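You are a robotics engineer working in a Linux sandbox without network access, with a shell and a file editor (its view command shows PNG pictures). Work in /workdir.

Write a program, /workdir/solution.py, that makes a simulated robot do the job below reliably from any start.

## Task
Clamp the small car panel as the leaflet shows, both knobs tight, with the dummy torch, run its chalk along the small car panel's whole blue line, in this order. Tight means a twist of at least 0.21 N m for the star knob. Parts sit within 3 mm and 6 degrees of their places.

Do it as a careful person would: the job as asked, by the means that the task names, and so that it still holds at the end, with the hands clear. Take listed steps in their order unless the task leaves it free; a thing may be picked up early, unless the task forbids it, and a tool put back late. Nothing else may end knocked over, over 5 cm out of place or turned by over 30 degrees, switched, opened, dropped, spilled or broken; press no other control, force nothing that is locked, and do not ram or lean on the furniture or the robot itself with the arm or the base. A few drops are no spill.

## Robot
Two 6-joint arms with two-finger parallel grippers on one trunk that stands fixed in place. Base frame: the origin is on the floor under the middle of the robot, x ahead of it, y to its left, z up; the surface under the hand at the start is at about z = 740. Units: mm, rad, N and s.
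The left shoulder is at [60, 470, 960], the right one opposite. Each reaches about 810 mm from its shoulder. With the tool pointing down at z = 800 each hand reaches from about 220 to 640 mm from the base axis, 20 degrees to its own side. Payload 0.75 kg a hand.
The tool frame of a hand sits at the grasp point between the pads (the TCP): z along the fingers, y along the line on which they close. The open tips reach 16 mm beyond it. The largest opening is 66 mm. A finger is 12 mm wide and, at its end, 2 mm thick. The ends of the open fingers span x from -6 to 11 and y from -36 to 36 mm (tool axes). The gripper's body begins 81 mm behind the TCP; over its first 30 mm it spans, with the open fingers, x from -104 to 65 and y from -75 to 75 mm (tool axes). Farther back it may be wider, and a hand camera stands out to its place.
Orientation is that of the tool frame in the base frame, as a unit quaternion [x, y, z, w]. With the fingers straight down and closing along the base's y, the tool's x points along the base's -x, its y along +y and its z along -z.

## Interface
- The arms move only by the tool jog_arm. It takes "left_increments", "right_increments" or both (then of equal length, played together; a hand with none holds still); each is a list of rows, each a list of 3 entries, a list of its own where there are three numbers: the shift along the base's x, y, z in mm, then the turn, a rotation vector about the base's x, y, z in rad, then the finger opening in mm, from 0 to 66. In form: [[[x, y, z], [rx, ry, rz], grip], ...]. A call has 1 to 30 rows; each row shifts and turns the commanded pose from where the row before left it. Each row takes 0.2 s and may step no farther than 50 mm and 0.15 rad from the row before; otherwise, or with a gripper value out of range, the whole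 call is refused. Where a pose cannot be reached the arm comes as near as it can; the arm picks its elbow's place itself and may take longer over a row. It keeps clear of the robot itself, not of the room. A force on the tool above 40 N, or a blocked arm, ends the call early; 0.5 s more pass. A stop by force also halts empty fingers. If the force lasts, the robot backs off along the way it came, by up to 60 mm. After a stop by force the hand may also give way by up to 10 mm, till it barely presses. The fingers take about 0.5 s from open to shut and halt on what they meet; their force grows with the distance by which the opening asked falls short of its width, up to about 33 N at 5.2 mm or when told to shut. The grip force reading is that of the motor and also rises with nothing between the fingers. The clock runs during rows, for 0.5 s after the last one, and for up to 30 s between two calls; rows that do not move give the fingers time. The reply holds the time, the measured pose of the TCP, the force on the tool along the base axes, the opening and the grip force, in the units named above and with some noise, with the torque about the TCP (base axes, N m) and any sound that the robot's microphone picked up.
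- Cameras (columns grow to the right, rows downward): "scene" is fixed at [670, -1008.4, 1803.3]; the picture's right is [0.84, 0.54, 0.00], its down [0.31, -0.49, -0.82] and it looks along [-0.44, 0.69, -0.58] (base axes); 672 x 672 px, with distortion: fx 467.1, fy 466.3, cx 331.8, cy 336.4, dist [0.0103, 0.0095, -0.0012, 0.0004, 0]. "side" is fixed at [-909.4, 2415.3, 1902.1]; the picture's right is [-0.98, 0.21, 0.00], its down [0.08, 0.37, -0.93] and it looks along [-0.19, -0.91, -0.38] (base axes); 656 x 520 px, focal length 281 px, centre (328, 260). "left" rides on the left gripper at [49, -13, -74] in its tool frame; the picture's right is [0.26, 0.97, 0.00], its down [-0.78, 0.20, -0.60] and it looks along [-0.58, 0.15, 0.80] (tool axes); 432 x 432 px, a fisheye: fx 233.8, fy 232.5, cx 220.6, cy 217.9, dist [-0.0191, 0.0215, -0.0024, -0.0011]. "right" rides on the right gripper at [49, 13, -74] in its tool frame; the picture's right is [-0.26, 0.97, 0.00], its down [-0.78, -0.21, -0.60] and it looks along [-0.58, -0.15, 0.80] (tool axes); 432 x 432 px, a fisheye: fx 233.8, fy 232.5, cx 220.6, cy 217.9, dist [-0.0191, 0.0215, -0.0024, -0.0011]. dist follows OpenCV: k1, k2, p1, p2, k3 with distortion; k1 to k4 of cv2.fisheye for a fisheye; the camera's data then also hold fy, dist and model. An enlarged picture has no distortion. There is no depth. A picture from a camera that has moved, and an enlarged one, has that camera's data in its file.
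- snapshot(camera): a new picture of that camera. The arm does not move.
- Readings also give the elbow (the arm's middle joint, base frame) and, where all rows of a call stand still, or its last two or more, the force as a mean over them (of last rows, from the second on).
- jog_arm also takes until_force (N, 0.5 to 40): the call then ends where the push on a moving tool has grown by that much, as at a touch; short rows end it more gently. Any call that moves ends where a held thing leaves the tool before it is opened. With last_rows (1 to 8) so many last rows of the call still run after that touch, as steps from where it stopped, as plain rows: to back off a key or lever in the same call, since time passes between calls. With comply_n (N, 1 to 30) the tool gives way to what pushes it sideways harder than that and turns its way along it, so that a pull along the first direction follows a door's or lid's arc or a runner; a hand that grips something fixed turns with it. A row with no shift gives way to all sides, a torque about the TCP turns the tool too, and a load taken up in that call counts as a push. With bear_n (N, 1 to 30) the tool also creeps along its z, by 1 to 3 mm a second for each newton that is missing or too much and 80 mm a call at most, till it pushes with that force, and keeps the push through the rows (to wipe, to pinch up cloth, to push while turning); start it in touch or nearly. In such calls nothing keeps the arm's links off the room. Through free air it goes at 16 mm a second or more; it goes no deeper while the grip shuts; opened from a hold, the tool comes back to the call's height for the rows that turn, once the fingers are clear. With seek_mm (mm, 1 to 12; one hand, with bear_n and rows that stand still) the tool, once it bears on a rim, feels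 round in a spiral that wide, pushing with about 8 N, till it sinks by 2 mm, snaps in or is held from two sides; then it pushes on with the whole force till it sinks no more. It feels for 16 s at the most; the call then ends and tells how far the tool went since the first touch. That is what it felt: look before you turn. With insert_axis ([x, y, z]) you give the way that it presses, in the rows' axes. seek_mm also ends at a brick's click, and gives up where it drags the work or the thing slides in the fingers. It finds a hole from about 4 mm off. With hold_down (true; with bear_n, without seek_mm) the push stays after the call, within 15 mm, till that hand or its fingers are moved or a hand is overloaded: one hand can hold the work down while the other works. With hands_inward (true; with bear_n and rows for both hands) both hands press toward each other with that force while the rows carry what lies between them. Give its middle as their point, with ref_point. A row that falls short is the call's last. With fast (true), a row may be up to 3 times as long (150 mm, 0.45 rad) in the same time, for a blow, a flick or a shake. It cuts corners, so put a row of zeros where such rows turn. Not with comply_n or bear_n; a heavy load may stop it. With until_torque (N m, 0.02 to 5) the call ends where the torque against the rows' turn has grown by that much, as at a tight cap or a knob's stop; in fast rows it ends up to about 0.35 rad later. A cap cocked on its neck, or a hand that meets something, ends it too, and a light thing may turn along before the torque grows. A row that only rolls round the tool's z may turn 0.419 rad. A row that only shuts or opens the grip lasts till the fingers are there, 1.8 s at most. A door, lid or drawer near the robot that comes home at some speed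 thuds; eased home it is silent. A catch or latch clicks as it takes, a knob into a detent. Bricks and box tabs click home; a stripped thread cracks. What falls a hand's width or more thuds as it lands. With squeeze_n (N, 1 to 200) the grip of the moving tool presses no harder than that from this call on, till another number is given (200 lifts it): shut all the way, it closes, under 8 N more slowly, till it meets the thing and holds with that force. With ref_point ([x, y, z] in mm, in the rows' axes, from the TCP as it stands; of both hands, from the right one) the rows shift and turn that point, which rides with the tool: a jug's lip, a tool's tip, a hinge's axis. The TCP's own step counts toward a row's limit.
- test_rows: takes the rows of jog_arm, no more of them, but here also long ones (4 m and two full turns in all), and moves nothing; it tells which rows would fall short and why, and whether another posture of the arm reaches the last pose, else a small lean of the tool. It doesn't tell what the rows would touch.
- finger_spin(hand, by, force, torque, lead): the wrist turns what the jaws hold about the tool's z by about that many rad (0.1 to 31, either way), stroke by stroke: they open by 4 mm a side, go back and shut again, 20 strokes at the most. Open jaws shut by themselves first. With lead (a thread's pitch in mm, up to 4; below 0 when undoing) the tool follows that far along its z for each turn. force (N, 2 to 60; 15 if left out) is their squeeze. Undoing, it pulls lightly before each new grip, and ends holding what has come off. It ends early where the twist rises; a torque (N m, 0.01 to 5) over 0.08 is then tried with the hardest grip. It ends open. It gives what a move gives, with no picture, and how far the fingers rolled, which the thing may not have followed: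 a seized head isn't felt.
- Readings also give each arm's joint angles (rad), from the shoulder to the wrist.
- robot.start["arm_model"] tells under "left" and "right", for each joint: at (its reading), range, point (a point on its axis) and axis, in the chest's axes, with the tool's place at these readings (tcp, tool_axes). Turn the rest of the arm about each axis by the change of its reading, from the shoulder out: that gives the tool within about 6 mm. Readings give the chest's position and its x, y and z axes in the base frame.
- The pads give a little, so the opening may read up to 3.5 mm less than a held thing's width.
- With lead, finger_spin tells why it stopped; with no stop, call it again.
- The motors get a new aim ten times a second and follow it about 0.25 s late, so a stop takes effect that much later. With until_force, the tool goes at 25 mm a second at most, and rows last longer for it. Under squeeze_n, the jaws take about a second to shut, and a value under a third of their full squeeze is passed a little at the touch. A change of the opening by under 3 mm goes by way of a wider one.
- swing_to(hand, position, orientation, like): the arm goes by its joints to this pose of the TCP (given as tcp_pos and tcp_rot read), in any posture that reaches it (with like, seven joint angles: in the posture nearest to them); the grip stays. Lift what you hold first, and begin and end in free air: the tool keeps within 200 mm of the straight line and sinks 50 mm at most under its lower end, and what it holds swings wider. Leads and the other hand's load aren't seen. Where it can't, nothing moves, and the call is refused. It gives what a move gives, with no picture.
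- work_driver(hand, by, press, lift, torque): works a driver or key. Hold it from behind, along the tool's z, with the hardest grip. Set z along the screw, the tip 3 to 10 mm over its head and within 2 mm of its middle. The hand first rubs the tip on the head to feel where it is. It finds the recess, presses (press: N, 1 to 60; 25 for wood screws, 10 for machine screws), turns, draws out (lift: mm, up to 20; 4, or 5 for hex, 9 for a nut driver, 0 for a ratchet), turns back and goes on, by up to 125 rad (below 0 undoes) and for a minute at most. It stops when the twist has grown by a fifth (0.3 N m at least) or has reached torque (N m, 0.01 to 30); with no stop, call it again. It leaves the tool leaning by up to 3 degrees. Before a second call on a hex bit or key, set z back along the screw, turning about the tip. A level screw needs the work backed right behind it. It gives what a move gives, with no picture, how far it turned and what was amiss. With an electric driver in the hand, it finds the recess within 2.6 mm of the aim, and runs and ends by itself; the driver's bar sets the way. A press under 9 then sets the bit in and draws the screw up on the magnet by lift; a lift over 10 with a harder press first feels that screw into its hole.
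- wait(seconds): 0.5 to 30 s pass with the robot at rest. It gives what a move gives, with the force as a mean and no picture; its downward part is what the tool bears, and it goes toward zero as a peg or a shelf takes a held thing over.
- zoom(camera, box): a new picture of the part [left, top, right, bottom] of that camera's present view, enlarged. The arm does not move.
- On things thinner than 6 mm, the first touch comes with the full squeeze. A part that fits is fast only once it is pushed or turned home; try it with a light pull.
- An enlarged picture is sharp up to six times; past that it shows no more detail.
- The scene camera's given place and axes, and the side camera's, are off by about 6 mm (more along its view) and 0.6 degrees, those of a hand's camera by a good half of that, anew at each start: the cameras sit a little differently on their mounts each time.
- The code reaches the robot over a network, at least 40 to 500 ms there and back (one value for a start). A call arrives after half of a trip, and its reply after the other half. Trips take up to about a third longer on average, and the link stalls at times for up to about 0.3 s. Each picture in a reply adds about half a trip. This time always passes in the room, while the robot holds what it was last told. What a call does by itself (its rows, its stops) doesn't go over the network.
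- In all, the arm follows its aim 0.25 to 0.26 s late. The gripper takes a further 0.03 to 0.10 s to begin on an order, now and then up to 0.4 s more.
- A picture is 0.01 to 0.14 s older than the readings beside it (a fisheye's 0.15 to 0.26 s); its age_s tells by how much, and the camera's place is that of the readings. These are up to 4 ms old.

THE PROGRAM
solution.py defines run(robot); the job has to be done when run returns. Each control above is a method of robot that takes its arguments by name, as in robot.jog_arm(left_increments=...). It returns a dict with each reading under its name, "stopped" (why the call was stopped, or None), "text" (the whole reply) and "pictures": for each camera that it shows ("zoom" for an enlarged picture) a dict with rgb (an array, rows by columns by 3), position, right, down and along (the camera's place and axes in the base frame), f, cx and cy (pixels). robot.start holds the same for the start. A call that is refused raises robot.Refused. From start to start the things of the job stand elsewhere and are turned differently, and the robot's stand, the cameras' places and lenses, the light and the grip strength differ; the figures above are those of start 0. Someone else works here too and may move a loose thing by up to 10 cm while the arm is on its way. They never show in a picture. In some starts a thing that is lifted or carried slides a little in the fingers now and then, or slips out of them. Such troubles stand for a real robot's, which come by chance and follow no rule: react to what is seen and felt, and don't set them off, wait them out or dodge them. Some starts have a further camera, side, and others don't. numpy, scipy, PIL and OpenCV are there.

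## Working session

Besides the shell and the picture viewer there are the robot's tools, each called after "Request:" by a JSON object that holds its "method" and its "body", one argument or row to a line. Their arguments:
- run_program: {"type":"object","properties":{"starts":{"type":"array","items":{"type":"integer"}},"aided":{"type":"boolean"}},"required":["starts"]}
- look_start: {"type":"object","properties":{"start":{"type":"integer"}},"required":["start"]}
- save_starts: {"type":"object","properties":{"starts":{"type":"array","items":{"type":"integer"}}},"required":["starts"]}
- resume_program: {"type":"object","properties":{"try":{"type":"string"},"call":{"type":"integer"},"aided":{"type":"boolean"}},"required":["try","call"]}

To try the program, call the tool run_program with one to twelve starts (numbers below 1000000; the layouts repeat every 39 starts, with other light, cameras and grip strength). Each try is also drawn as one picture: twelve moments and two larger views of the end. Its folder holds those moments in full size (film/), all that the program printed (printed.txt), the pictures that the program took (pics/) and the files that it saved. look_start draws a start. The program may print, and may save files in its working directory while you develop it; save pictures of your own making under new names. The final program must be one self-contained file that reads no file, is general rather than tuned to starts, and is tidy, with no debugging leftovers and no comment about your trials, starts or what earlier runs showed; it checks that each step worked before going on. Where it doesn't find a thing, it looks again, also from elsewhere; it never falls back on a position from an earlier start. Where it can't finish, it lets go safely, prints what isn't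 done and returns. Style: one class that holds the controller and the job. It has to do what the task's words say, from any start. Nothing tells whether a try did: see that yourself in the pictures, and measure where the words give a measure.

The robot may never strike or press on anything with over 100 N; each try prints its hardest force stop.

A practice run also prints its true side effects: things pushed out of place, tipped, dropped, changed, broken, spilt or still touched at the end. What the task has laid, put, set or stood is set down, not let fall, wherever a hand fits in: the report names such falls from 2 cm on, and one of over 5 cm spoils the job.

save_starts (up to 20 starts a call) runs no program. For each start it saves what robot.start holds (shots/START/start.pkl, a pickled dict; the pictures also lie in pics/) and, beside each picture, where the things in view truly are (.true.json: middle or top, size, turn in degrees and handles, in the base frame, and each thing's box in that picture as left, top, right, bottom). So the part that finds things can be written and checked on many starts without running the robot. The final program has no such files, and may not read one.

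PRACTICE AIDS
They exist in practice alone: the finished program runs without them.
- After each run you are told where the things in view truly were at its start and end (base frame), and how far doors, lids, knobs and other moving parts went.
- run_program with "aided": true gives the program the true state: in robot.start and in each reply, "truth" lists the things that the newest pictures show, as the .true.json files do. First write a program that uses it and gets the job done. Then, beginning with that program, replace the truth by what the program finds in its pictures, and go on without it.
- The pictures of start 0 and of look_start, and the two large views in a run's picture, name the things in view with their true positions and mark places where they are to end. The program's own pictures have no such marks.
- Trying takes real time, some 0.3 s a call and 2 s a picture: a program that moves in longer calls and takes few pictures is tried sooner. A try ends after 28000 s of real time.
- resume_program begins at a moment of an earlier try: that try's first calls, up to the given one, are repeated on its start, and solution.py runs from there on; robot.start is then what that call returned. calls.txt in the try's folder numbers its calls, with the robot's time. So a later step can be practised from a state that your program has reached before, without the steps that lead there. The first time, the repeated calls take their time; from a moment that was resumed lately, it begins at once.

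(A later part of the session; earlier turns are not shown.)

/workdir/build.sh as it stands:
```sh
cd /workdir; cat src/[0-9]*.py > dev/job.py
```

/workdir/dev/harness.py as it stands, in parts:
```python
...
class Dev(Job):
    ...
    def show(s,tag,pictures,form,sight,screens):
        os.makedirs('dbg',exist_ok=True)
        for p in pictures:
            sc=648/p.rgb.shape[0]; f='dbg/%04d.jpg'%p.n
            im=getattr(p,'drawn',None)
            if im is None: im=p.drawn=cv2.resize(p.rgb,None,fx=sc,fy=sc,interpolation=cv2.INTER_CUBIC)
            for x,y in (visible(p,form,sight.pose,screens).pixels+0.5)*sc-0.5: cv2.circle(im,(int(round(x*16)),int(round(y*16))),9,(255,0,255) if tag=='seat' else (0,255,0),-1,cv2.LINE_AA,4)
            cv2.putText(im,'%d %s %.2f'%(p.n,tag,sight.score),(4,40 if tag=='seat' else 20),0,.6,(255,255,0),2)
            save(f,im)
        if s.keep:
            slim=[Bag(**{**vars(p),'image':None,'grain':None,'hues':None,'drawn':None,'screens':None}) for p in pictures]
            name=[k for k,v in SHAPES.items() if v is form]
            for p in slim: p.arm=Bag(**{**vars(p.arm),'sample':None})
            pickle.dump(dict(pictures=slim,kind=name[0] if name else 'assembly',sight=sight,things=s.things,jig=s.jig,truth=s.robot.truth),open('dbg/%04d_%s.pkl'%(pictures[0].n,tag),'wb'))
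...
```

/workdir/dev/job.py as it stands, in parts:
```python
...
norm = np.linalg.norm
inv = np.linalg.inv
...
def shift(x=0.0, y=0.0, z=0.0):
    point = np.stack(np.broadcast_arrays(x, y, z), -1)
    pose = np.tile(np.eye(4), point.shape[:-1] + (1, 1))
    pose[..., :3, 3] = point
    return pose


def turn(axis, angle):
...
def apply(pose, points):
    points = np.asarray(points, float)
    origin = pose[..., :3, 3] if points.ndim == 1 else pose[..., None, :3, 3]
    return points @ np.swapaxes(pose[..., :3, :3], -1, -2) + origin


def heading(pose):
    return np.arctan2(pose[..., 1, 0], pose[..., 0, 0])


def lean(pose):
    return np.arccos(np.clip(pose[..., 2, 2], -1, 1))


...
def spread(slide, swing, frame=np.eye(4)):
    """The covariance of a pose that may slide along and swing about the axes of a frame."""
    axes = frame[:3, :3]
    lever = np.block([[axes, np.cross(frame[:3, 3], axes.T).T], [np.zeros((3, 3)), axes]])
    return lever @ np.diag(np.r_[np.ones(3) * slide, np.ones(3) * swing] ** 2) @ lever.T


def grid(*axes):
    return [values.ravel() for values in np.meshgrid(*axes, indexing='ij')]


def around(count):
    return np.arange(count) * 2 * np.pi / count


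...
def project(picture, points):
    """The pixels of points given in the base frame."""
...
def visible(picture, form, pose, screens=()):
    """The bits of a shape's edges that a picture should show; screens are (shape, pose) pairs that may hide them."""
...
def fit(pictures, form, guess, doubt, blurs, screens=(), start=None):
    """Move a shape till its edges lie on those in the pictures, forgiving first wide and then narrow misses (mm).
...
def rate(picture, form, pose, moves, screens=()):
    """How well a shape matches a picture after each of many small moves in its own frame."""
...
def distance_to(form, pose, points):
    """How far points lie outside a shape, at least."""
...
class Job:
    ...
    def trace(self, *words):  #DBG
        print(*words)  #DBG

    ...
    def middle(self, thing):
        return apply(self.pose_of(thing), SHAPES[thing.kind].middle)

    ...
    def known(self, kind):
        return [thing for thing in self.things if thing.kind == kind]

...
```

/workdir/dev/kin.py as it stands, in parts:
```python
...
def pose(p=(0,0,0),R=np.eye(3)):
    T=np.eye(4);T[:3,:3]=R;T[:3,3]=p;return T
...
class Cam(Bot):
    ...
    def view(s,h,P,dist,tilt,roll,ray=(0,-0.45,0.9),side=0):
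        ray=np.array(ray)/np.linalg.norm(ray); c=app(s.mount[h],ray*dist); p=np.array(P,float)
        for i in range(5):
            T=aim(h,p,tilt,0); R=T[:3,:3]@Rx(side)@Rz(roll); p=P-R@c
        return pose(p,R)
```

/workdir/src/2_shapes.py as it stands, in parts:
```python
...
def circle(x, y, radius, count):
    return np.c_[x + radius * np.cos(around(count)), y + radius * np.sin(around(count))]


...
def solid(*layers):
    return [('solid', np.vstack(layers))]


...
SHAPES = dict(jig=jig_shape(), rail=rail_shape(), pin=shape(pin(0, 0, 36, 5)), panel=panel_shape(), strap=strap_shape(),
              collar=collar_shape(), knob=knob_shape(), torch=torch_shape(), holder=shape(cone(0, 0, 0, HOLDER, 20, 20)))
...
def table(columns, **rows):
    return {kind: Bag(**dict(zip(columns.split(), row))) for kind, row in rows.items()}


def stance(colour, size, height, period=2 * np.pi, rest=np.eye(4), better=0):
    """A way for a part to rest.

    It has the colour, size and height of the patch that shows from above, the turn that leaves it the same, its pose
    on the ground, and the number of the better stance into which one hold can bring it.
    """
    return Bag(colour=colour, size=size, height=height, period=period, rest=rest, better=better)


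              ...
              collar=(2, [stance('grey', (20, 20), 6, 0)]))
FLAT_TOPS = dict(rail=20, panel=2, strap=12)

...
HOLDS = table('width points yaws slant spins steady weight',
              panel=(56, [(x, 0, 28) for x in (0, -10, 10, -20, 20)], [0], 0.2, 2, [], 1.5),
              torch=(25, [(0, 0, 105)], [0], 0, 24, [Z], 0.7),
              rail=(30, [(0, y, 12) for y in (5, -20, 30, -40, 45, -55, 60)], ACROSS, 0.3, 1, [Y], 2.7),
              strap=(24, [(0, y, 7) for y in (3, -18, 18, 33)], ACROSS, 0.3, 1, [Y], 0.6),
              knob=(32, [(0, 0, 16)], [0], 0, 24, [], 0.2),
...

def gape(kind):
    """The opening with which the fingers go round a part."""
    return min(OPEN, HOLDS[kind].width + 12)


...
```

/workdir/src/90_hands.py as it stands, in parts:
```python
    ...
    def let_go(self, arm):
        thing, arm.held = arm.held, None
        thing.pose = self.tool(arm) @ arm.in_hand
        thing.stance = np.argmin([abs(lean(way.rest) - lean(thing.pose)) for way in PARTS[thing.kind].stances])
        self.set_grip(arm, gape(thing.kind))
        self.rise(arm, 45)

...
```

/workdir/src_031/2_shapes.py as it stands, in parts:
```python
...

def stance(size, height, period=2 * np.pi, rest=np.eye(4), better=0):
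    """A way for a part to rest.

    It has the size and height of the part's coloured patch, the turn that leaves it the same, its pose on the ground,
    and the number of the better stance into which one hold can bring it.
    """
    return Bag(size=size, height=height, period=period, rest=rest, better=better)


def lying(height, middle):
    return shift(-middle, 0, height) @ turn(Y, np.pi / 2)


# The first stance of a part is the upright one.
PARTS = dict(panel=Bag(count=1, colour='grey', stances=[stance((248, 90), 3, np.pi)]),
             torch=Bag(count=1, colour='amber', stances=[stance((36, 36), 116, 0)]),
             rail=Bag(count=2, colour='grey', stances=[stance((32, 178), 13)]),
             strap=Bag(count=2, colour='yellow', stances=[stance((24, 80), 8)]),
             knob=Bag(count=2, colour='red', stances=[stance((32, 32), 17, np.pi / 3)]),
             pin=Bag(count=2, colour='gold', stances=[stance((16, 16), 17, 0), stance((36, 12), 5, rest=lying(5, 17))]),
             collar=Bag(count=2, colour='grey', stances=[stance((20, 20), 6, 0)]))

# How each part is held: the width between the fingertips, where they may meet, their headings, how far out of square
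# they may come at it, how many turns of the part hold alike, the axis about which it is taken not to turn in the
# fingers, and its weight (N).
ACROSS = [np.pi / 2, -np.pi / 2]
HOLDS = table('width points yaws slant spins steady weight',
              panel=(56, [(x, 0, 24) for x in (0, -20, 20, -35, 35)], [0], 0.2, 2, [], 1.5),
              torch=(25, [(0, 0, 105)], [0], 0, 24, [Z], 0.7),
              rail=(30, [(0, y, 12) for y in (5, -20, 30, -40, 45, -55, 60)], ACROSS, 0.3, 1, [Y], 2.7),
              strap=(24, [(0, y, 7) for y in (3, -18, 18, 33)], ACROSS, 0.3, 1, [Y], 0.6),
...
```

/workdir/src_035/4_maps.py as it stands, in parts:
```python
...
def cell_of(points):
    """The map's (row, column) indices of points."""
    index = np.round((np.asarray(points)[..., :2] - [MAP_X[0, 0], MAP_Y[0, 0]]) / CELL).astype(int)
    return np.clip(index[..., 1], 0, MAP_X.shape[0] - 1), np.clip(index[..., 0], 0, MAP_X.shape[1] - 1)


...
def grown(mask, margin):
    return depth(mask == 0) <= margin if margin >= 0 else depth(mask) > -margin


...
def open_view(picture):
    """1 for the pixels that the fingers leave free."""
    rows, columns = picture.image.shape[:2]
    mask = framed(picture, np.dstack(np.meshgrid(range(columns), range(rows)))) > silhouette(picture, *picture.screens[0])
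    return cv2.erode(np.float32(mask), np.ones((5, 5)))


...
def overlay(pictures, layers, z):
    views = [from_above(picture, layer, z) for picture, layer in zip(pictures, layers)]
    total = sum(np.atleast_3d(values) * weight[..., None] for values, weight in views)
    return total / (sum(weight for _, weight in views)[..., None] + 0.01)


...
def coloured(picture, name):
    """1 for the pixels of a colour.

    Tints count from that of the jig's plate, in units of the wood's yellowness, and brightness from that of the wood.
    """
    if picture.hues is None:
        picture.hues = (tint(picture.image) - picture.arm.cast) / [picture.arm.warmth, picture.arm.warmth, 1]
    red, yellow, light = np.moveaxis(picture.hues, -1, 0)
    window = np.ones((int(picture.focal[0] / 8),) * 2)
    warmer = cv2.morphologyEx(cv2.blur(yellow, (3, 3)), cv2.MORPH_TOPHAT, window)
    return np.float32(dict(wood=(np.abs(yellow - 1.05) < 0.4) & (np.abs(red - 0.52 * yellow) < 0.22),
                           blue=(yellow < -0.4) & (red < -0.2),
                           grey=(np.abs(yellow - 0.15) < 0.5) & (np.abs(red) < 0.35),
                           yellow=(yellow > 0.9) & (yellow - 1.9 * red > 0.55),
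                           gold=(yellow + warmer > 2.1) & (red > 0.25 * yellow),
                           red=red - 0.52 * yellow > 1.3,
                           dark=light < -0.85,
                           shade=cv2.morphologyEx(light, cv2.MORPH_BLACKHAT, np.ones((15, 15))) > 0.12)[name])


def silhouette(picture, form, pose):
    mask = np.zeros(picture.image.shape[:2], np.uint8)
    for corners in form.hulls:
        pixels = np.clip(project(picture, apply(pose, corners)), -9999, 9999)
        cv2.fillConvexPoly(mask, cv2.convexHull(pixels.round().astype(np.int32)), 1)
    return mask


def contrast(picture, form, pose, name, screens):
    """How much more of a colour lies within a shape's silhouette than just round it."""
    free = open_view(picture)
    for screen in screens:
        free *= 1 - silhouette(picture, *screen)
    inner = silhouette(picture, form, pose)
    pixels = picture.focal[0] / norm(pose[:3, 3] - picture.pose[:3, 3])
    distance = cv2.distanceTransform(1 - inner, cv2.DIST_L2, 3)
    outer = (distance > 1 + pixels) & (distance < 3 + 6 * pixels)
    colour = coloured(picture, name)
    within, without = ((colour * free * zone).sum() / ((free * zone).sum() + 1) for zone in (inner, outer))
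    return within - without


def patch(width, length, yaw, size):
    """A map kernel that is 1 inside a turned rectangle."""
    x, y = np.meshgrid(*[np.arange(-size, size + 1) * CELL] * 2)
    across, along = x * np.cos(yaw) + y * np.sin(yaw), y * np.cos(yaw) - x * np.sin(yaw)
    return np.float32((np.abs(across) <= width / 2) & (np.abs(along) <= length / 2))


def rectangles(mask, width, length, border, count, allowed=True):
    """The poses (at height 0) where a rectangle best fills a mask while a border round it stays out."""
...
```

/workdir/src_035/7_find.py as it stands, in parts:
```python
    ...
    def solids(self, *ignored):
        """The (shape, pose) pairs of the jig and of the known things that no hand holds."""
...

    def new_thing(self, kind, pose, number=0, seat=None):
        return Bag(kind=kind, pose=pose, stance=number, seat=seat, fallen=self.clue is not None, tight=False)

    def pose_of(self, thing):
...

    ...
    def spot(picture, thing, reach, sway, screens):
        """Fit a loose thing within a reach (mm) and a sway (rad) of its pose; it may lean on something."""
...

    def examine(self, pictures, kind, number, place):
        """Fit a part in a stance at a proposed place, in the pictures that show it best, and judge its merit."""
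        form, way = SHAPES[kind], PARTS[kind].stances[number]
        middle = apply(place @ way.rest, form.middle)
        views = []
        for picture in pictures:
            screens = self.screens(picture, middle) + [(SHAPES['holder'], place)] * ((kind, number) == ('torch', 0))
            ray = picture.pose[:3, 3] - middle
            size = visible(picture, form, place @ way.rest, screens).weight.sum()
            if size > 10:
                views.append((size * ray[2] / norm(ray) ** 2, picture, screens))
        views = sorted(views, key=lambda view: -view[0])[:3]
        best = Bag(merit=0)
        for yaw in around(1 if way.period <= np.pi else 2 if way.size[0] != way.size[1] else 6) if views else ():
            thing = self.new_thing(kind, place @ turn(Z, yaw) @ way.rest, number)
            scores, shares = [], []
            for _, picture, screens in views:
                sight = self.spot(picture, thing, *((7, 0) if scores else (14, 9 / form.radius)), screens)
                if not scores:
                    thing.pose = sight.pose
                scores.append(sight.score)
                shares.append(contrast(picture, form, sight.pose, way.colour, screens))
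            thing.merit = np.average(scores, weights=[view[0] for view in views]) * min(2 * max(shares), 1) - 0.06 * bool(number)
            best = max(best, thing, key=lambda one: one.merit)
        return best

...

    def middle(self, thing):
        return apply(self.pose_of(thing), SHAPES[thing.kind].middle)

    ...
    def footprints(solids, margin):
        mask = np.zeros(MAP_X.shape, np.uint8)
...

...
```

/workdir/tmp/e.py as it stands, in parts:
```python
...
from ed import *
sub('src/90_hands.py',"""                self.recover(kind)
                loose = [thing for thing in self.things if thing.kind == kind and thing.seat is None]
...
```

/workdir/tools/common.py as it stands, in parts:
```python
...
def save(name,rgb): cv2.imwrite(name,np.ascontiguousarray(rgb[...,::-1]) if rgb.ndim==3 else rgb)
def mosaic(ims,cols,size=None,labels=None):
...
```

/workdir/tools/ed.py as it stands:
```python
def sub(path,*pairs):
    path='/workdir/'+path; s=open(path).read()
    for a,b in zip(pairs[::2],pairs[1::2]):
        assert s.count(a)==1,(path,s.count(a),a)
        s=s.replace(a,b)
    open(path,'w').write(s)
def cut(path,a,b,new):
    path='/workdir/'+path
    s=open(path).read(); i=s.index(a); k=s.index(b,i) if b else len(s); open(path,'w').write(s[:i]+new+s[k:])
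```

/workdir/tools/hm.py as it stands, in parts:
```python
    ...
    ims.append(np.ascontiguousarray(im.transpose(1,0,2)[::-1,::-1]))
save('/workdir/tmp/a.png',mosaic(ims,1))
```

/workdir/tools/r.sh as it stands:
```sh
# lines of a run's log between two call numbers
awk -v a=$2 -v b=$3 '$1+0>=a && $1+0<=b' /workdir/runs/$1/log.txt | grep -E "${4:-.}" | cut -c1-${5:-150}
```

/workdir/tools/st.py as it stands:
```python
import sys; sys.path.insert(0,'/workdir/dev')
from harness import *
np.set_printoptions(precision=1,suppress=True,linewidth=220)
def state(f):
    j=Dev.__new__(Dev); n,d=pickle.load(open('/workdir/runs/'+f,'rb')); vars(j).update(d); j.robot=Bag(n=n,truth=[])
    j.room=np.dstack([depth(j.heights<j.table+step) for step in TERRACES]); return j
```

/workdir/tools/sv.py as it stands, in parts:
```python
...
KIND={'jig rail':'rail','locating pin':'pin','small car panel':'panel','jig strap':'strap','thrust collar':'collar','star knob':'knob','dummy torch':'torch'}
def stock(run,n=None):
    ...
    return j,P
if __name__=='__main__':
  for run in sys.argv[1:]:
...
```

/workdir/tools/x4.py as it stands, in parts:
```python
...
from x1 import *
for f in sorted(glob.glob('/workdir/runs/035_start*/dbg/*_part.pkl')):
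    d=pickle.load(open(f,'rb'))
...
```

```bash
cd /workdir/tools && cat > dr.py <<'E'
# the failed drop searches of run 035
from sv import *
CASES=[('0',377,'pin'),('0',409,'strap'),('0',499,'torch'),('0',528,'rail'),('0',610,'panel'),('7',145,'collar'),('7',218,'pin'),('7',439,'torch'),('7',471,'rail'),('7',496,'rail'),('7',530,'panel'),('2',492,'knob'),('2',669,'strap'),('2',757,'collar'),('2',836,'torch'),('3',384,'knob'),('3',588,'strap'),('3',682,'knob'),('3',718,'collar')]
def case(i):
    s,n,kind=CASES[i]; j,P=stock('035_start'+s,n)
    T=[t for t in j.T if KIND.get(t['name'])==kind and all(norm(j.middle(x)-t['centre'])>15 for x in j.known(kind))]
    T.sort(key=lambda t:norm(t['centre'][:2]-j.clue[1][:2]))
    return j,P,kind,T[0] if T else None
if __name__=='__main__':
    ims=[]
    for i in range(len(CASES)):
        j,P,kind,t=case(i); print(i,CASES[i],len(P),'clue',j.clue[1],t and (t['centre'],t['tilt'],'jig',apply(inv(j.jig),t['centre']).round().tolist()))
        c=np.array(t['centre']) if t else np.r_[j.clue[1][:2],750]
        p=P[0]; u,v=project(p,c); h=int(np.clip((SHAPES[kind].radius+30)*p.focal[0]/norm(c-p.pose[:3,3]),30,140)) if t else 150
        im=cv2.resize(cv2.getRectSubPix(p.rgb,(2*h,2*h),(float(u),float(v))),(260,260),interpolation=cv2.INTER_CUBIC); cv2.putText(im,'%d %s'%(i,kind),(3,16),0,.6,(255,255,0),2); ims.append(im)
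    save('/workdir/tmp/a.png',mosaic(ims,5))
E
grep -n "def mosaic" -A6 common.py; python3 dr.py
```

```text
12:def mosaic(ims,cols,size=None,labels=None):
13-    if size: ims=[cv2.resize(i,(size,size) if np.isscalar(size) else size,interpolation=cv2.INTER_AREA) for i in ims]
14-    ims=[np.ascontiguousarray(i if i.ndim==3 else np.dstack([i]*3)) for i in ims]
15-    h=max(i.shape[0] for i in ims); w=max(i.shape[1] for i in ims)
16-    rows=(len(ims)+cols-1)//cols
17-    out=np.zeros((rows*h,cols*w,3),np.uint8)
18-    for k,i in enumerate(ims):
0 ('0', 377, 'pin') 3 clue [504.3 -28.2 920.1] ([335.0, 198.0, 763.0], 0, 'jig', [-189.0, -178.0, 22.0])
1 ('0', 409, 'strap') 3 clue [516.4  91.2 878.8] ([315.0, 37.0, 746.0], 0, 'jig', [-28.0, -190.0, 5.0])
2 ('0', 499, 'torch') 3 clue [334.9 291.6 759.1] ([582.0, -319.0, 810.0], 1, 'jig', [315.0, 94.0, 69.0])
3 ('0', 528, 'rail') 3 clue [513.8 102.2 861.7] ([408.0, 318.0, 756.0], 0, 'jig', [-313.0, -110.0, 15.0])
4 ('0', 610, 'panel') 3 clue [525.7  83.  876.4] ([556.0, 322.0, 771.0], 0, 'jig', [-324.0, 37.0, 30.0])
5 ('7', 145, 'collar') 3 clue [552.8 141.6 880.1] ([495.0, 85.0, 759.0], 0, 'jig', [-42.0, -15.0, 19.0])
6 ('7', 218, 'pin') 3 clue [486.6 144.2 904.5] ([472.0, 181.0, 760.0], 90, 'jig', [-138.0, -38.0, 20.0])
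7 ('7', 439, 'torch') 3 clue [522.3 -42.9 951.5] ([577.0, -169.0, 760.0], 93, 'jig', [212.0, 67.0, 20.0])
8 ('7', 471, 'rail') 3 clue [515.1 155.  855. ] ([508.0, 183.0, 777.0], 91, 'jig', [-140.0, -2.0, 37.0])
9 ('7', 496, 'rail') 3 clue [493.5 151.7 888.2] ([498.0, 130.0, 787.0], 24, 'jig', [-87.0, -12.0, 47.0])
10 ('7', 530, 'panel') 3 clue [517.4  85.  875.2] ([502.0, 78.0, 813.0], 15, 'jig', [-35.0, -8.0, 73.0])
11 ('2', 492, 'knob') 3 clue [ 515.4 -168.1  860. ] ([508.0, -124.0, 759.0], 137, 'jig', [159.0, -18.0, 20.0])
12 ('2', 669, 'strap') 3 clue [ 642.6 -273.   902.5] ([685.0, -297.0, 752.0], 90, 'jig', [324.0, 167.0, 13.0])
13 ('2', 757, 'collar') 3 clue [541.4  70.2 884.4] ([559.0, 143.0, 781.0], 0, 'jig', [-110.0, 21.0, 42.0])
14 ('2', 836, 'torch') 3 clue [515.9  -1.3 955.4] ([455.0, -113.0, 774.0], 105, 'jig', [150.0, -71.0, 35.0])
15 ('3', 384, 'knob') 3 clue [520.4 120.  852.1] ([522.0, 122.0, 788.0], 0, 'jig', [-95.0, 5.0, 47.0])
16 ('3', 588, 'strap') 3 clue [546.5 -71.6 870.5] ([556.0, -74.0, 788.0], 82, 'jig', [101.0, 37.0, 47.0])
17 ('3', 682, 'knob') 2 clue [541.7 -99.6 892.5] ([412.0, -140.0, 751.0], 180, 'jig', [166.0, -108.0, 10.0])
18 ('3', 718, 'collar') 3 clue [535.8 110.4 879.6] ([561.0, 81.0, 759.0], 0, 'jig', [-54.0, 43.0, 18.0])
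```

View /workdir/tmp/a.png

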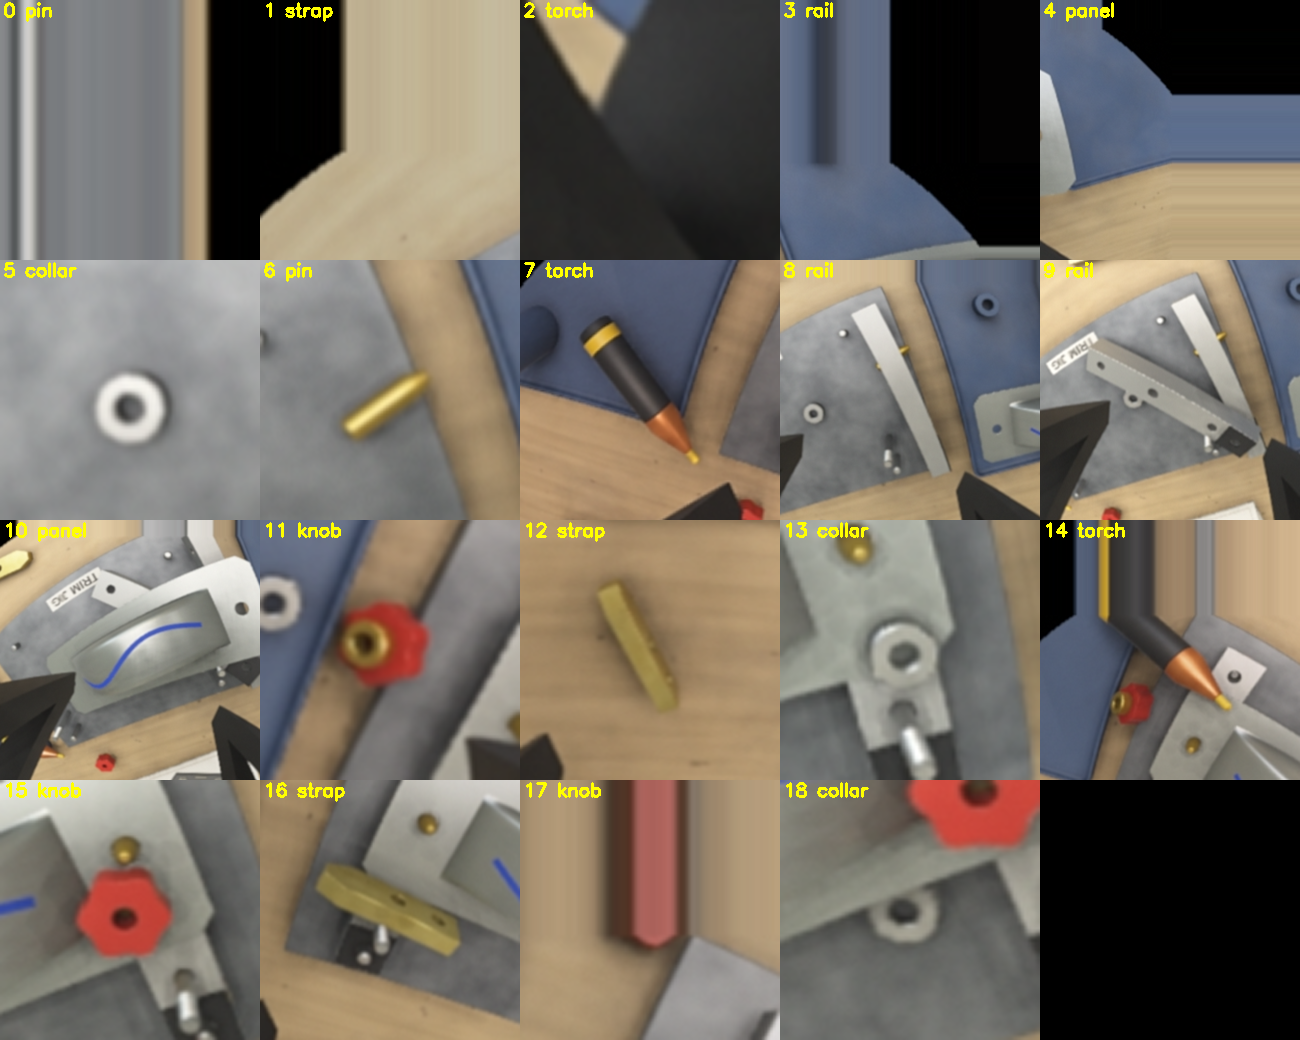

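```bash
cd /workdir/tools && python3 - <<'E'
from ed import *
cut('src/4_maps.py','def contrast(','def patch(','''def contrast(picture, form, pose, name, known):
    """How much more of a colour lies within a shape's silhouette than just round it, leaving out known solids there."""
    inner = silhouette(picture, form, pose)
    pixels = picture.focal[0] / norm(pose[:3, 3] - picture.pose[:3, 3])
    distance = cv2.distanceTransform(1 - inner, cv2.DIST_L2, 3)
    outer = (distance > 1 + pixels) & (distance < 3 + 6 * pixels)
    for other in known:
        outer &= silhouette(picture, *other) == 0
    colour, free = coloured(picture, name), open_view(picture)
    within, without = ((colour * free * zone).sum() / ((free * zone).sum() + 1) for zone in (inner, outer))
    return within - without


''')
cut('src/7_find.py','    def examine(self','    def middle(','''    def best_views(self, pictures, thing):
        """The three pictures that show a thing best, each with its weight and with what may hide the thing there."""
        views, middle = [], self.middle(thing)
        holder = [(SHAPES['holder'], thing.pose)] * ((thing.kind, thing.stance) == ('torch', 0))
        for picture in pictures:
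            screens = self.screens(picture, middle) + holder
            ray = picture.pose[:3, 3] - middle
            size = visible(picture, SHAPES[thing.kind], thing.pose, screens).weight.sum()
            if size > 10:
                views.append((size * ray[Z] / norm(ray) ** 2, picture, screens))
        return sorted(views, key=lambda view: -view[0])[:3]

    def examine(self, pictures, thing, reach):
        """Fit a proposed thing within a reach of its pose, and judge its merit."""
        form, colour = SHAPES[thing.kind], PARTS[thing.kind].colours[0]
        views = self.best_views(pictures, thing)
        scores, shares = [], []
        for _, picture, screens in views:
            sight = self.spot(picture, thing, *((7, 0) if scores else (reach, 0.65 * reach / form.radius)), screens)
            if not scores:
                thing.pose = sight.pose
            scores.append(sight.score)
            shares.append(contrast(picture, form, sight.pose, colour, screens))
        if views:
            score = np.average(scores, weights=[view[0] for view in views])
            thing.merit = score * min(2 * max(shares), 1) - 0.06 * (lean(thing.pose) > 0.1)
        return thing

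    def tumbled(self, pictures, thing):
        """The likeliest ways for a proposed thing to have come to rest, leaning in any way and at any height."""
        form, views = SHAPES[thing.kind], [view[1] for view in self.best_views(pictures, thing)]
        place = thing.pose @ inv(PARTS[thing.kind].stances[thing.stance].rest)
        poses = shift(*self.middle(thing)) @ turn(Z, heading(place)) @ attitudes(thing.kind) @ shift(*-form.middle)
        slides = shift(*grid(*[np.linspace(-12, 12, 13)] * 2))
        rates = np.array([rate(views[0], form, pose, inv(pose) @ slides @ pose) for pose in poses])
        doubt, results = spread(3, 0.12, shift(*form.middle)), []
        for index in np.argsort(-rates.max(1))[:8]:
            pose = fit(views[:1], form, slides[rates[index].argmax()] @ poses[index], doubt, (4, 3, 2, 1, 1)).pose
            ray = views[0].pose[:3, 3] - apply(pose, form.middle)
            lifted = shift(*np.outer(ray / ray[Z], np.arange(-24, 40))) @ pose
            pose = lifted[sum(rate(view, form, pose, inv(pose) @ lifted) for view in views).argmax()]
            results.append(fit(views, form, pose, doubt, (3, 2, 2, 1.5, 1.5)))
        results.sort(key=lambda sight: -sight.score)
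        return [self.new_thing(thing.kind, sight.pose, stance_of(thing.kind, sight.pose)) for sight in results[:2]]

    def proposals(self, pictures, kind):
        """Parts of a kind, in each stance, wherever a patch of their colour and size shows from above."""
        allowed, ground = grown(self.bench, -15) & ~self.built_up, self.ground
        for thing in self.things:
            area = self.footprints([(SHAPES[thing.kind], self.pose_of(thing))], 2)
            if thing.seat is not None and thing.kind in FLAT_TOPS and thing.kind != kind:
                ground = np.maximum(ground, area * (self.pose_of(thing)[Z, 3] + FLAT_TOPS[thing.kind]))
            elif thing.kind != 'holder':
                allowed &= ~area
        for colour in PARTS[kind].colours[:2 if self.clue else 1]:
            layers = [coloured(picture, colour) for picture in pictures]
            for number, way in enumerate(PARTS[kind].stances):
                mask = overlay(pictures, layers, ground + way.height)[..., 0]
                yaws = around(1 if way.period <= np.pi else 2 if way.size[0] != way.size[1] else 6)
                size = (8, 8) if colour == 'shade' else way.size
                for place in rectangles(mask, *size, min(10, max(size) / 2), 4 if max(size) > 30 else 8, allowed):
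                    for pose in shift(z=ground[cell_of(place[:2, 3])]) @ place @ turn(Z, yaws) @ way.rest:
                        yield self.new_thing(kind, pose, number)

    def search(self, pictures, kind):
        """The parts of a kind that the pictures show and that are not known yet, the likeliest first."""
        found = sorted((self.examine(pictures, thing, 14) for thing in self.proposals(pictures, kind)),
                       key=lambda thing: -thing.merit)
        if self.clue and len(pictures) > 2 and found and found[0].merit < 0.7:
            found += [self.examine(pictures, other, 3) for thing in found[:4] if thing.merit > 0.1
                      for other in self.tumbled(pictures, thing)]
        kept = []
        self.cands = found  #DBG
        self.trace('search', kind, *[(c.pose[:2, 3].round().tolist(), int(c.stance), round(float(c.merit), 2)) for c in found if c.merit > .45])  #DBG
        for thing in sorted(found, key=lambda thing: -thing.merit):
            others = self.known(kind) + kept
            if thing.merit > 0.57 and all(norm(self.middle(thing) - self.middle(other)) > 20 for other in others):
                kept.append(thing)
        return kept

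''')
sub('src/7_find.py',"fallen=self.clue is not None, tight=False)","fallen=self.clue is not None, merit=0, tight=False)")
cut('src/2_shapes.py','def stance(','FLAT_TOPS','''def stance(size, height, period=2 * np.pi, rest=np.eye(4), better=0):
    """A way for a part to rest.

    It has the size and height of the patch that shows from above, the turn that leaves it the same, its pose on the
    ground, and the number of the better stance into which one hold can bring it (None if it has to be pushed over).
    """
    return Bag(size=size, height=height, period=period, rest=rest, better=better)


def lying(height, middle, angle=np.pi / 2):
    return shift(-middle, 0, height) @ turn(Y, angle)


def edgewise(width, length, height):
    return [stance((height, length), width - 4, rest=lying(width / 2, side * height / 2, side * np.pi / 2), better=None)
            for side in (1, -1)]


# The first stance of a part is the upright one. On a grey ground, a collar is told by the shade in its hole.
PARTS = table('count colours stances',
              panel=(1, ['grey'], [stance((248, 90), 3, np.pi)]),
              torch=(1, ['dark'], [stance((20, 20), 128, 0), stance((80, 24), 13, rest=lying(12.4, 90))]),
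              rail=(2, ['grey', 'pale'], [stance((32, 178), 13), *edgewise(30, 178, 20)]),
              strap=(2, ['yellow'], [stance((24, 80), 8), *edgewise(24, 80, 12)[:1]]),
              knob=(2, ['red'], [stance((32, 32), 17, np.pi / 3), stance((30, 30), 17, rest=lying(6.9, 12, 0.88)),
                                 stance((16, 32), 17, rest=lying(16.6, 16)),
                                 stance((32, 32), 9, np.pi / 3, lying(23, 0, np.pi), better=2)]),
              pin=(2, ['gold'], [stance((16, 16), 17, 0), stance((36, 12), 5, rest=lying(5, 17))]),
              collar=(2, ['grey', 'shade'], [stance((20, 20), 6, 0)]))
''')
sub('src/2_shapes.py','def gape(kind):','''def attitudes(kind):
    """The ways for a part to lean: any for a round one; a long one keeps about its heading."""
    if HOLDS[kind].spins > 2:
        yaw, pitch = grid(around(24), np.arange(0.3, dict(knob=3, collar=1.6).get(kind, 2.2), 0.3))
        return turn(Z, yaw) @ turn(Y, pitch)
    yaw, sway, pitch, roll = grid([0, np.pi], [-0.06, 0, 0.06], [-0.3, -0.15, 0, 0.15, 0.3], np.arange(-4, 5) * 0.35)
    return turn(Z, yaw + sway) @ turn(X, pitch) @ turn(Y, roll / (4 if kind == 'panel' else 1))


def stance_of(kind, pose):
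    return np.argmax([way.rest[Z, :3] @ pose[Z, :3] if HOLDS[kind].spins < 3 else -abs(lean(way.rest) - lean(pose))
                      for way in PARTS[kind].stances])


def gape(kind):''')
sub('src/4_maps.py',"                           dark=light < -0.85,\n","                           dark=light < -0.85,\n                           pale=(np.abs(yellow - 0.15) < 0.5) & (cv2.morphologyEx(light, cv2.MORPH_TOPHAT, np.ones((61, 61))) > 0.25),\n")
sub('src/90_hands.py',"np.argmin([abs(lean(way.rest) - lean(thing.pose)) for way in PARTS[thing.kind].stances])","stance_of(thing.kind, thing.pose)")
E
cd .. && sh build.sh && cd tools && cat > dr2.py <<'E'
from dr import *
from multiprocessing import Pool
def one(i):
    j,P,kind,t=case(i); t0=time.time(); kept=j.search(P,kind); C=sorted(j.cands,key=lambda c:-c.merit); b=C[0]
    if CASES[i][0]=='0': t=None
    far=[c for c in C if norm(j.middle(c)-j.middle(b))>20][:1]
    print(i,kind,'%.0fs'%(time.time()-t0),'best %.2f'%b.merit,b.stance,j.middle(b)-(t['centre'] if t else 0),'lean %.0f'%np.degrees(lean(b.pose)),t and t['tilt'],'next',[round(float(c.merit),2) for c in far],flush=True)
    c=j.middle(b); V=j.best_views(P,b); p=V[0][1] if V else P[0]; u,v=project(p,c); h=int(np.clip((SHAPES[kind].radius+20)*p.focal[0]/norm(c-p.pose[:3,3]),30,140))
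    im=cv2.resize(cv2.getRectSubPix(p.rgb,(2*h,2*h),(float(u),float(v))),(240,240),interpolation=cv2.INTER_CUBIC)
    for x,y in (visible(p,SHAPES[kind],b.pose).pixels-[u,v])*120/h+119.5: cv2.circle(im,(int(x*16),int(y*16)),6,(0,255,0),-1,cv2.LINE_AA,4)
    cv2.putText(im,'%d %s %.2f'%(i,kind,b.merit),(3,16),0,.6,(255,255,0),2); return im
if __name__=='__main__':
    save('/workdir/tmp/a.png',mosaic(Pool(2).map(one,list(map(int,sys.argv[1:])) or [i for i in range(19) if i!=17],1),6))
E
time python3 dr2.py | sort -n
```

```text
0 pin 5s best 0.50 1 [525.1  13.6 761.8] lean 95 None next [0.07]
1 strap 4s best 0.88 0 [532.8  86.5 761.1] lean 0 None next [0.64]
2 torch 8s best 0.23 0 [270.  383.9 804.5] lean 0 None next [0.13]
3 rail 17s best 0.75 2 [ 509.9 -130.6  754.5] lean 99 None next [0.72]
4 panel 5s best 0.39 0 [ 519.1 -120.4  778. ] lean 0 None next [0.25]
5 collar 1s best 0.84 0 [ 4.7 -1.6 -1.4] lean 0 0 next [0.29]
6 pin 5s best 0.52 1 [ 7.2 -1.  -2.9] lean 90 90 next [0.41]
7 torch 8s best 0.42 1 [ 5.1 -1.3  2.1] lean 90 93 next [0.36]
8 rail 13s best 0.74 2 [ 5.1 -4.9 -5.2] lean 90 91 next [0.47]
9 rail 20s best 0.67 1 [ 15.6  49.3 -11. ] lean 89 24 next [0.51]
10 panel 7s best 0.30 0 [ -14.9 -162.1  -32.8] lean 5 15 next [0.23]
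12 strap 9s best 0.59 0 [-1.7 -5.1 -2.6] lean 91 90 next [0.26]
13 collar 2s best 0.74 0 [ 0.7 -1.5 -4.3] lean 6 0 next [0.5]
14 torch 5s best 0.23 0 [ 130.5 -345.9   30.3] lean 0 105 next [0.23]
15 knob 4s best 0.84 0 [-1.2 -1.6 -0.5] lean 1 0 next [0.61]
16 strap 3s best 0.87 0 [-245.5  -75.5  -41.4] lean 0 82 next [0.65]multiprocessing.pool.RemoteTraceback: 
"""
Traceback (most recent call last):
  File "/workdir/tools/dr2.py", line 4, in one
    j,P,kind,t=case(i); t0=time.time(); kept=j.search(P,kind); C=sorted(j.cands,key=lambda c:-c.merit); b=C[0]
                                             ~~~~~~~~^^^^^^^^
  File "/workdir/dev/job.py", line 1105, in search
    for other in self.tumbled(pictures, thing)]
                 ~~~~~~~~~~~~^^^^^^^^^^^^^^^^^
  File "/workdir/dev/job.py", line 1069, in tumbled
    rates = np.array([rate(views[0], form, pose, inv(pose) @ slides @ pose) for pose in poses])
                           ~~~~~^^^
IndexError: list index out of range
"""

The above exception was the direct cause of the following exception:

Traceback (most recent call last):
  File "/workdir/tools/dr2.py", line 13, in <module>
    save('/workdir/tmp/a.png',mosaic(Pool(2).map(one,list(map(int,sys.argv[1:])) or [i for i in range(19) if i!=17],1),6))
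                                     ~~~~~~~~~~~^^^^^^^^^^^^^^^^^^^^^^^^^^^^^^^^^^^^^^^^^^^^^^^^^^^^^^^^^^^^^^^^^^^^^^
IndexError: list index out of range

real	1m1.175s
user	1m59.799s
sys	0m1.007s
```

View /workdir/tmp/a.png

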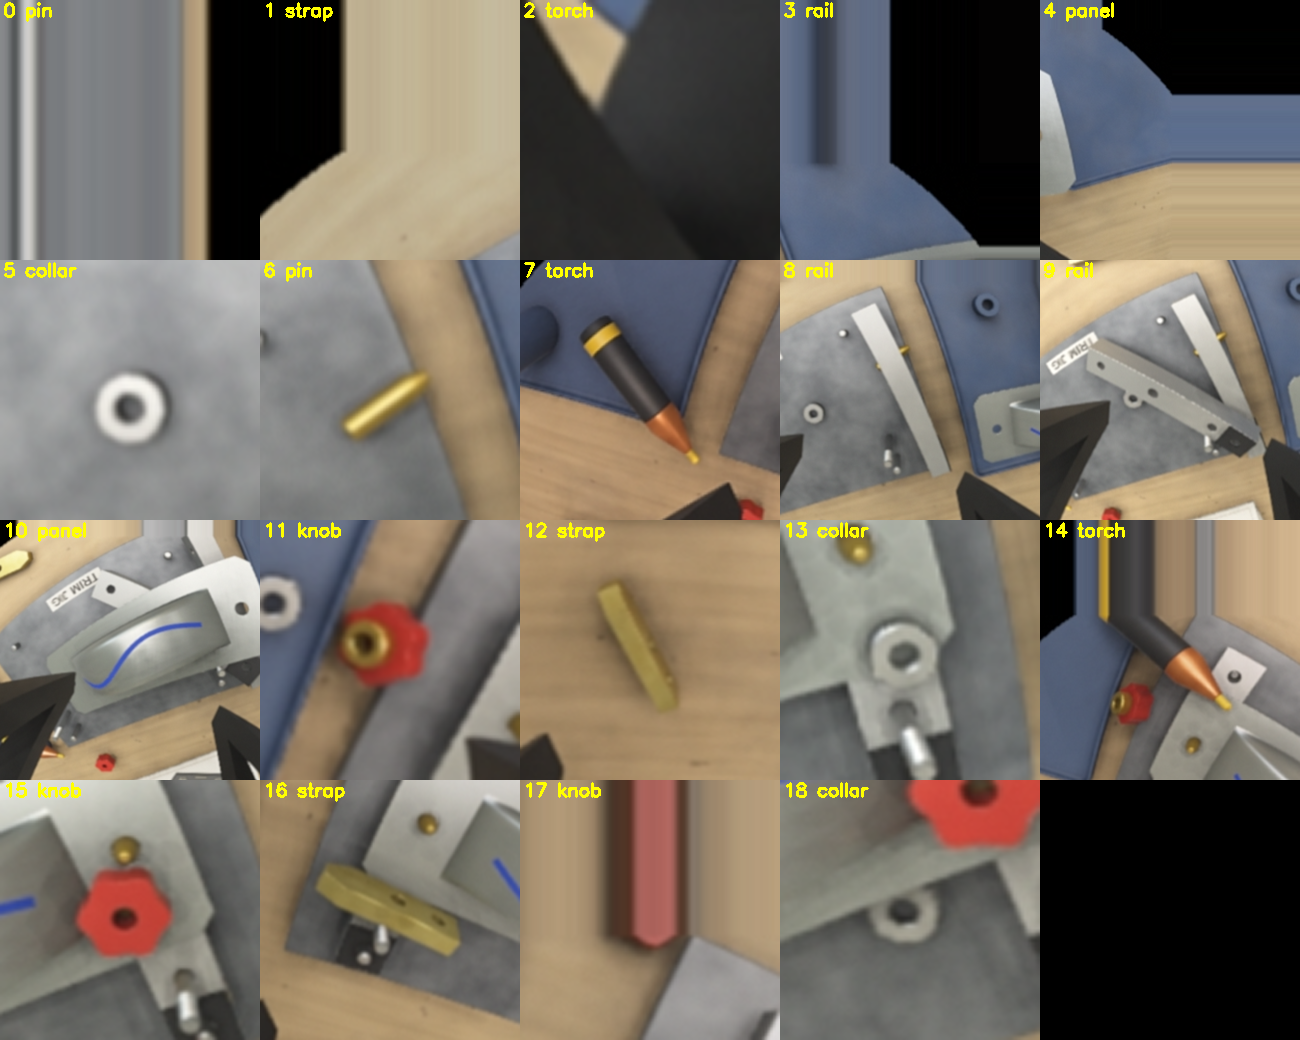

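```bash
cd /workdir/tools && python3 - <<'E'
from ed import *
sub('src/7_find.py',"""        if views:
            score = np.average(scores, weights=[view[0] for view in views])
            thing.merit = score * min(2 * max(shares), 1) - 0.06 * (lean(thing.pose) > 0.1)
        return thing
""","""        core = apply(thing.pose, np.linspace(form.middle, form.corners, 4, endpoint=False).reshape(-1, 3))
        if self.best_views(pictures, thing) and min(distance_to(*other, core).min() for other in self.solids()) > -2:
            score = np.average(scores, weights=[view[0] for view in views])
            thing.merit = score * min(2 * max(shares), 1) - 0.06 * (lean(thing.pose) > 0.1)
            thing.why = np.round(scores + shares, 2).tolist()  #DBG
        return thing
""", '''"""Fit a proposed thing within a reach of its pose, and judge its merit."""''','''"""Fit a proposed thing within a reach of its pose, and judge its merit. It has none within a known solid."""''')
E
cd .. && sh build.sh && cd tools && sed -i "s/'next',/getattr(b,'why',''),'next',/" dr2.py && time python3 dr2.py | sort -n
```

```text
0 pin 5s best 0.50 1 [525.1  13.6 761.8] lean 95 None [0.63, 0.53, 0.51, 0.46, 0.54, 0.63] next [0.07]
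1 strap 4s best 0.88 0 [532.8  86.5 761.1] lean 0 None [0.91, 0.86, 0.87, 0.97, 0.94, 0.78] next [0.16]
2 torch 8s best 0.23 0 [270.  383.9 804.5] lean 0 None [0.26, 0.31, 0.29, 0.4, 0.0, 0.0] next [0.13]
3 rail 16s best 0.72 0 [ 508.  -163.   747.3] lean 27 None [0.84, 0.7, 0.75, 0.51] next [0.51]
4 panel 5s best 0.39 0 [ 519.1 -120.4  778. ] lean 0 None [0.4, 0.29, 0.56, 0.59, 0.6, -0.17] next [0.25]
5 collar 1s best 0.84 0 [ 4.7 -1.6 -1.4] lean 0 0 [0.82, 0.88, 0.79, 1.0, 1.0, 1.0] next [0.29]
6 pin 5s best 0.52 1 [ 7.2 -1.  -2.9] lean 90 90 [0.58, 0.53, 0.7, 0.44, 0.5, 0.19] next [0.41]
7 torch 8s best 0.45 1 [  22.6 -216.   -14. ] lean 114 93 [0.69, 0.37] next [0.43]
8 rail 12s best 0.74 2 [ 5.1 -4.9 -5.2] lean 90 91 [0.77, 0.88, 0.7, 0.69, 0.8, 0.87] next [0.47]
9 rail 17s best 0.67 1 [ 15.6  49.3 -11. ] lean 89 24 [0.76, 0.78, 0.61, 0.64, 0.78, 0.84] next [0.49]
10 panel 4s best 0.23 0 [ 323.3 -306.3  -44.7] lean 27 15 [0.43, 0.5, 0.58, 0.31, 0.2, -0.0] next [0.2]
11 knob 8s best 0.60 3 [ 0.2 -3.7 -3.7] lean 140 137 [0.62, 0.61, 0.82, 0.64, 0.71, 0.62] next [0.16]
12 strap 9s best 0.59 0 [-1.7 -5.1 -2.6] lean 91 90 [0.66, 0.63, 0.67, 0.81, 0.73, 0.85] next [0.26]
13 collar 2s best 0.74 0 [ 0.7 -1.5 -4.3] lean 6 0 [0.76, 0.78, 0.63, 1.0, 1.0, 1.0] next [0.5]
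14 torch 4s best 0.23 0 [ 130.5 -345.9   30.3] lean 0 105 [0.38, 0.3] next [0.08]
15 knob 4s best 0.84 0 [-1.2 -1.6 -0.5] lean 1 0 [0.86, 0.85, 0.8, 0.97, 0.97, 0.94] next [0.31]
16 strap 7s best 0.68 0 [-2.8 -1.2  1.7] lean 85 82 [0.75, 0.69, 0.79, 0.95, 0.95, 0.94] next [0.45]
18 collar 4s best 0.60 0 [-113.5 -109.7   41.4] lean 57 0 [0.69, 0.58, 0.01, 0.86] next [0.55]
real	1m2.832s
user	2m2.019s
sys	0m0.920s
```

View /workdir/tmp/a.png

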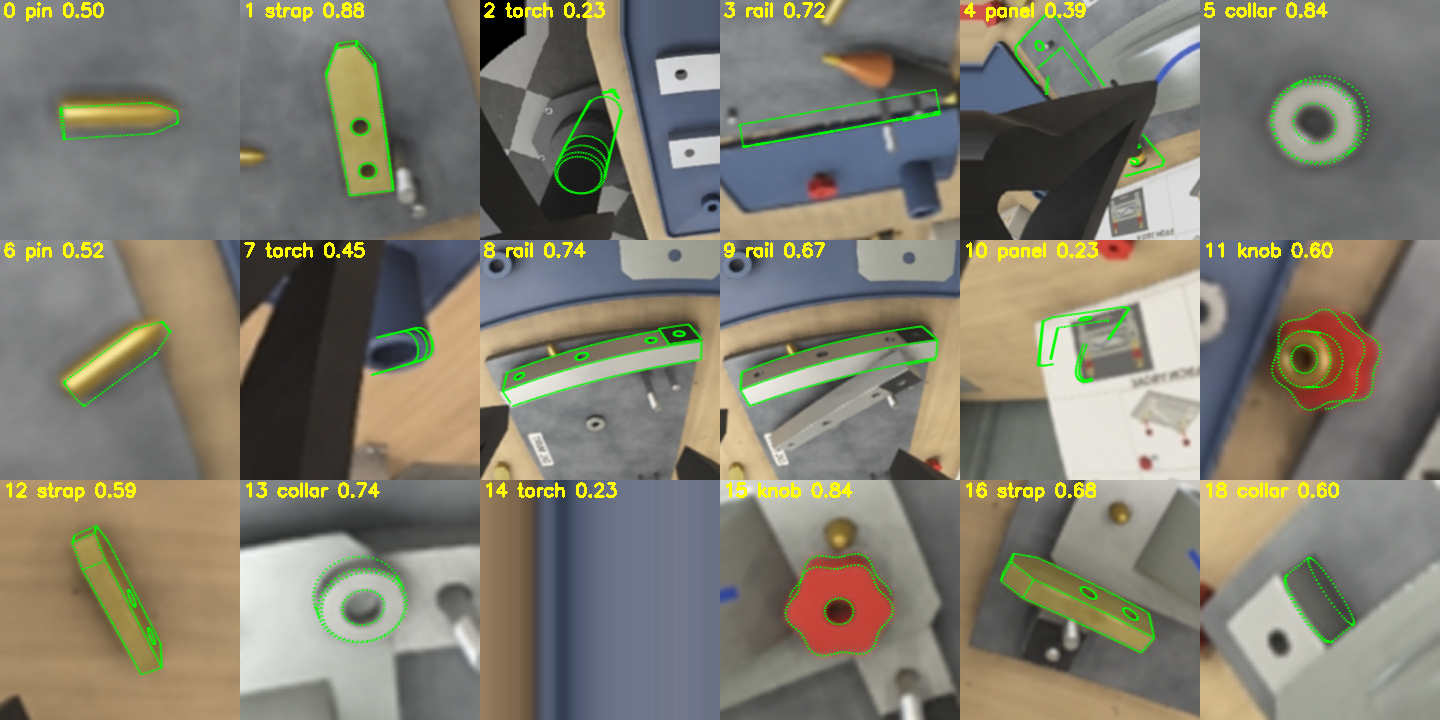

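```bash
cd /workdir/tools && cat > x5.py <<'E'
from dr import *
ims=[]
for s,n,c in(('7',439,[582,-170,760]),('2',836,[455,-113,774]),('0',488,None),('0',528,[500,-60,767])):
    j,P=stock('035_start'+s,n)
    if c is None: j.search(P,'torch'); print([(j.middle(t),t.stance,round(t.merit,2),getattr(t,'why','')) for t in j.cands[:3]]); c=j.middle(j.cands[0])
    else:
        j.search(P,'torch'); print([(j.middle(t),t.stance,round(t.merit,2),getattr(t,'why','')) for t in j.cands if norm(j.middle(t)-c)<40][:3])
    p=P[-1]; c=np.array(c,float); u,v=project(p,c); coloured(p,'dark')
    for im in(p.rgb,np.uint8(np.clip((p.hues[...,2]+1.5)/1.5,0,1)*6)*42,np.uint8(255*np.dstack([coloured(p,k) for k in('red','gold','dark')]))):
        ims.append(cv2.getRectSubPix(im,(170,170),(float(u),float(v))))
save('/workdir/tmp/a.png',mosaic(ims,6,200))
E
python3 x5.py; sh r.sh 035_start0 484 499 "DROP|FOUND|search|locate|plan"
```

```text
[(array([ 561.6, -197.5,  759.7]), 1, np.float64(0.26), [0.58, 0.45, 0.65, 0.27, 0.03, 0.29]), (array([ 594.2, -158.8,  757.8]), 1, np.float64(0.24), [0.47, 0.76, 0.51, 0.26, 0.01, 0.23]), (array([ 561.1, -196.8,  761. ]), np.int64(1), np.float64(0.27), [0.58, 0.43, 0.63, 0.3, 0.03, 0.27])]
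[(array([ 455.7, -116.4,  752.2]), 1, 0, '')]
[(array([559.5, -68.5, 767.2]), 1, np.float64(0.56), [0.72, 0.43]), (array([600.7, -99.3, 766.8]), 1, np.float64(0.42), [0.48, 0.52]), (array([503.4, -88.3, 820.2]), 0, np.float64(0.15), [0.26, 0.28])]
[]
484 709 DROP torch 0.89 [507.1 -32.4 916.9]
488 714 search torch ([316.0, 353.0], 1, 0.65)
488 714 FOUND torch 1 [334.9 291.6 759.1] 1.57 [([582.0, -319.0, 810.0], [25.0, 25.0, 130.0], 1)]
488 714 == plan torch left 3.4 tilt 63 [0.0, 0.0, 0.0] [315.5 352.8 759.1] 1 [350.  62. 740.] False
493 727 locate torch 0.13 [ -3.6 -11.   -2.   -0.5  -0.1  -2. ]
495 730 search torch
497 735 search torch
499 744 search torch
499 744 == plan rail left 0.2 tilt 14 [-0.0, 0.0, 0.0] [402.4 322.4 744. ] 0 [507.4 102.2 756. ] True
```

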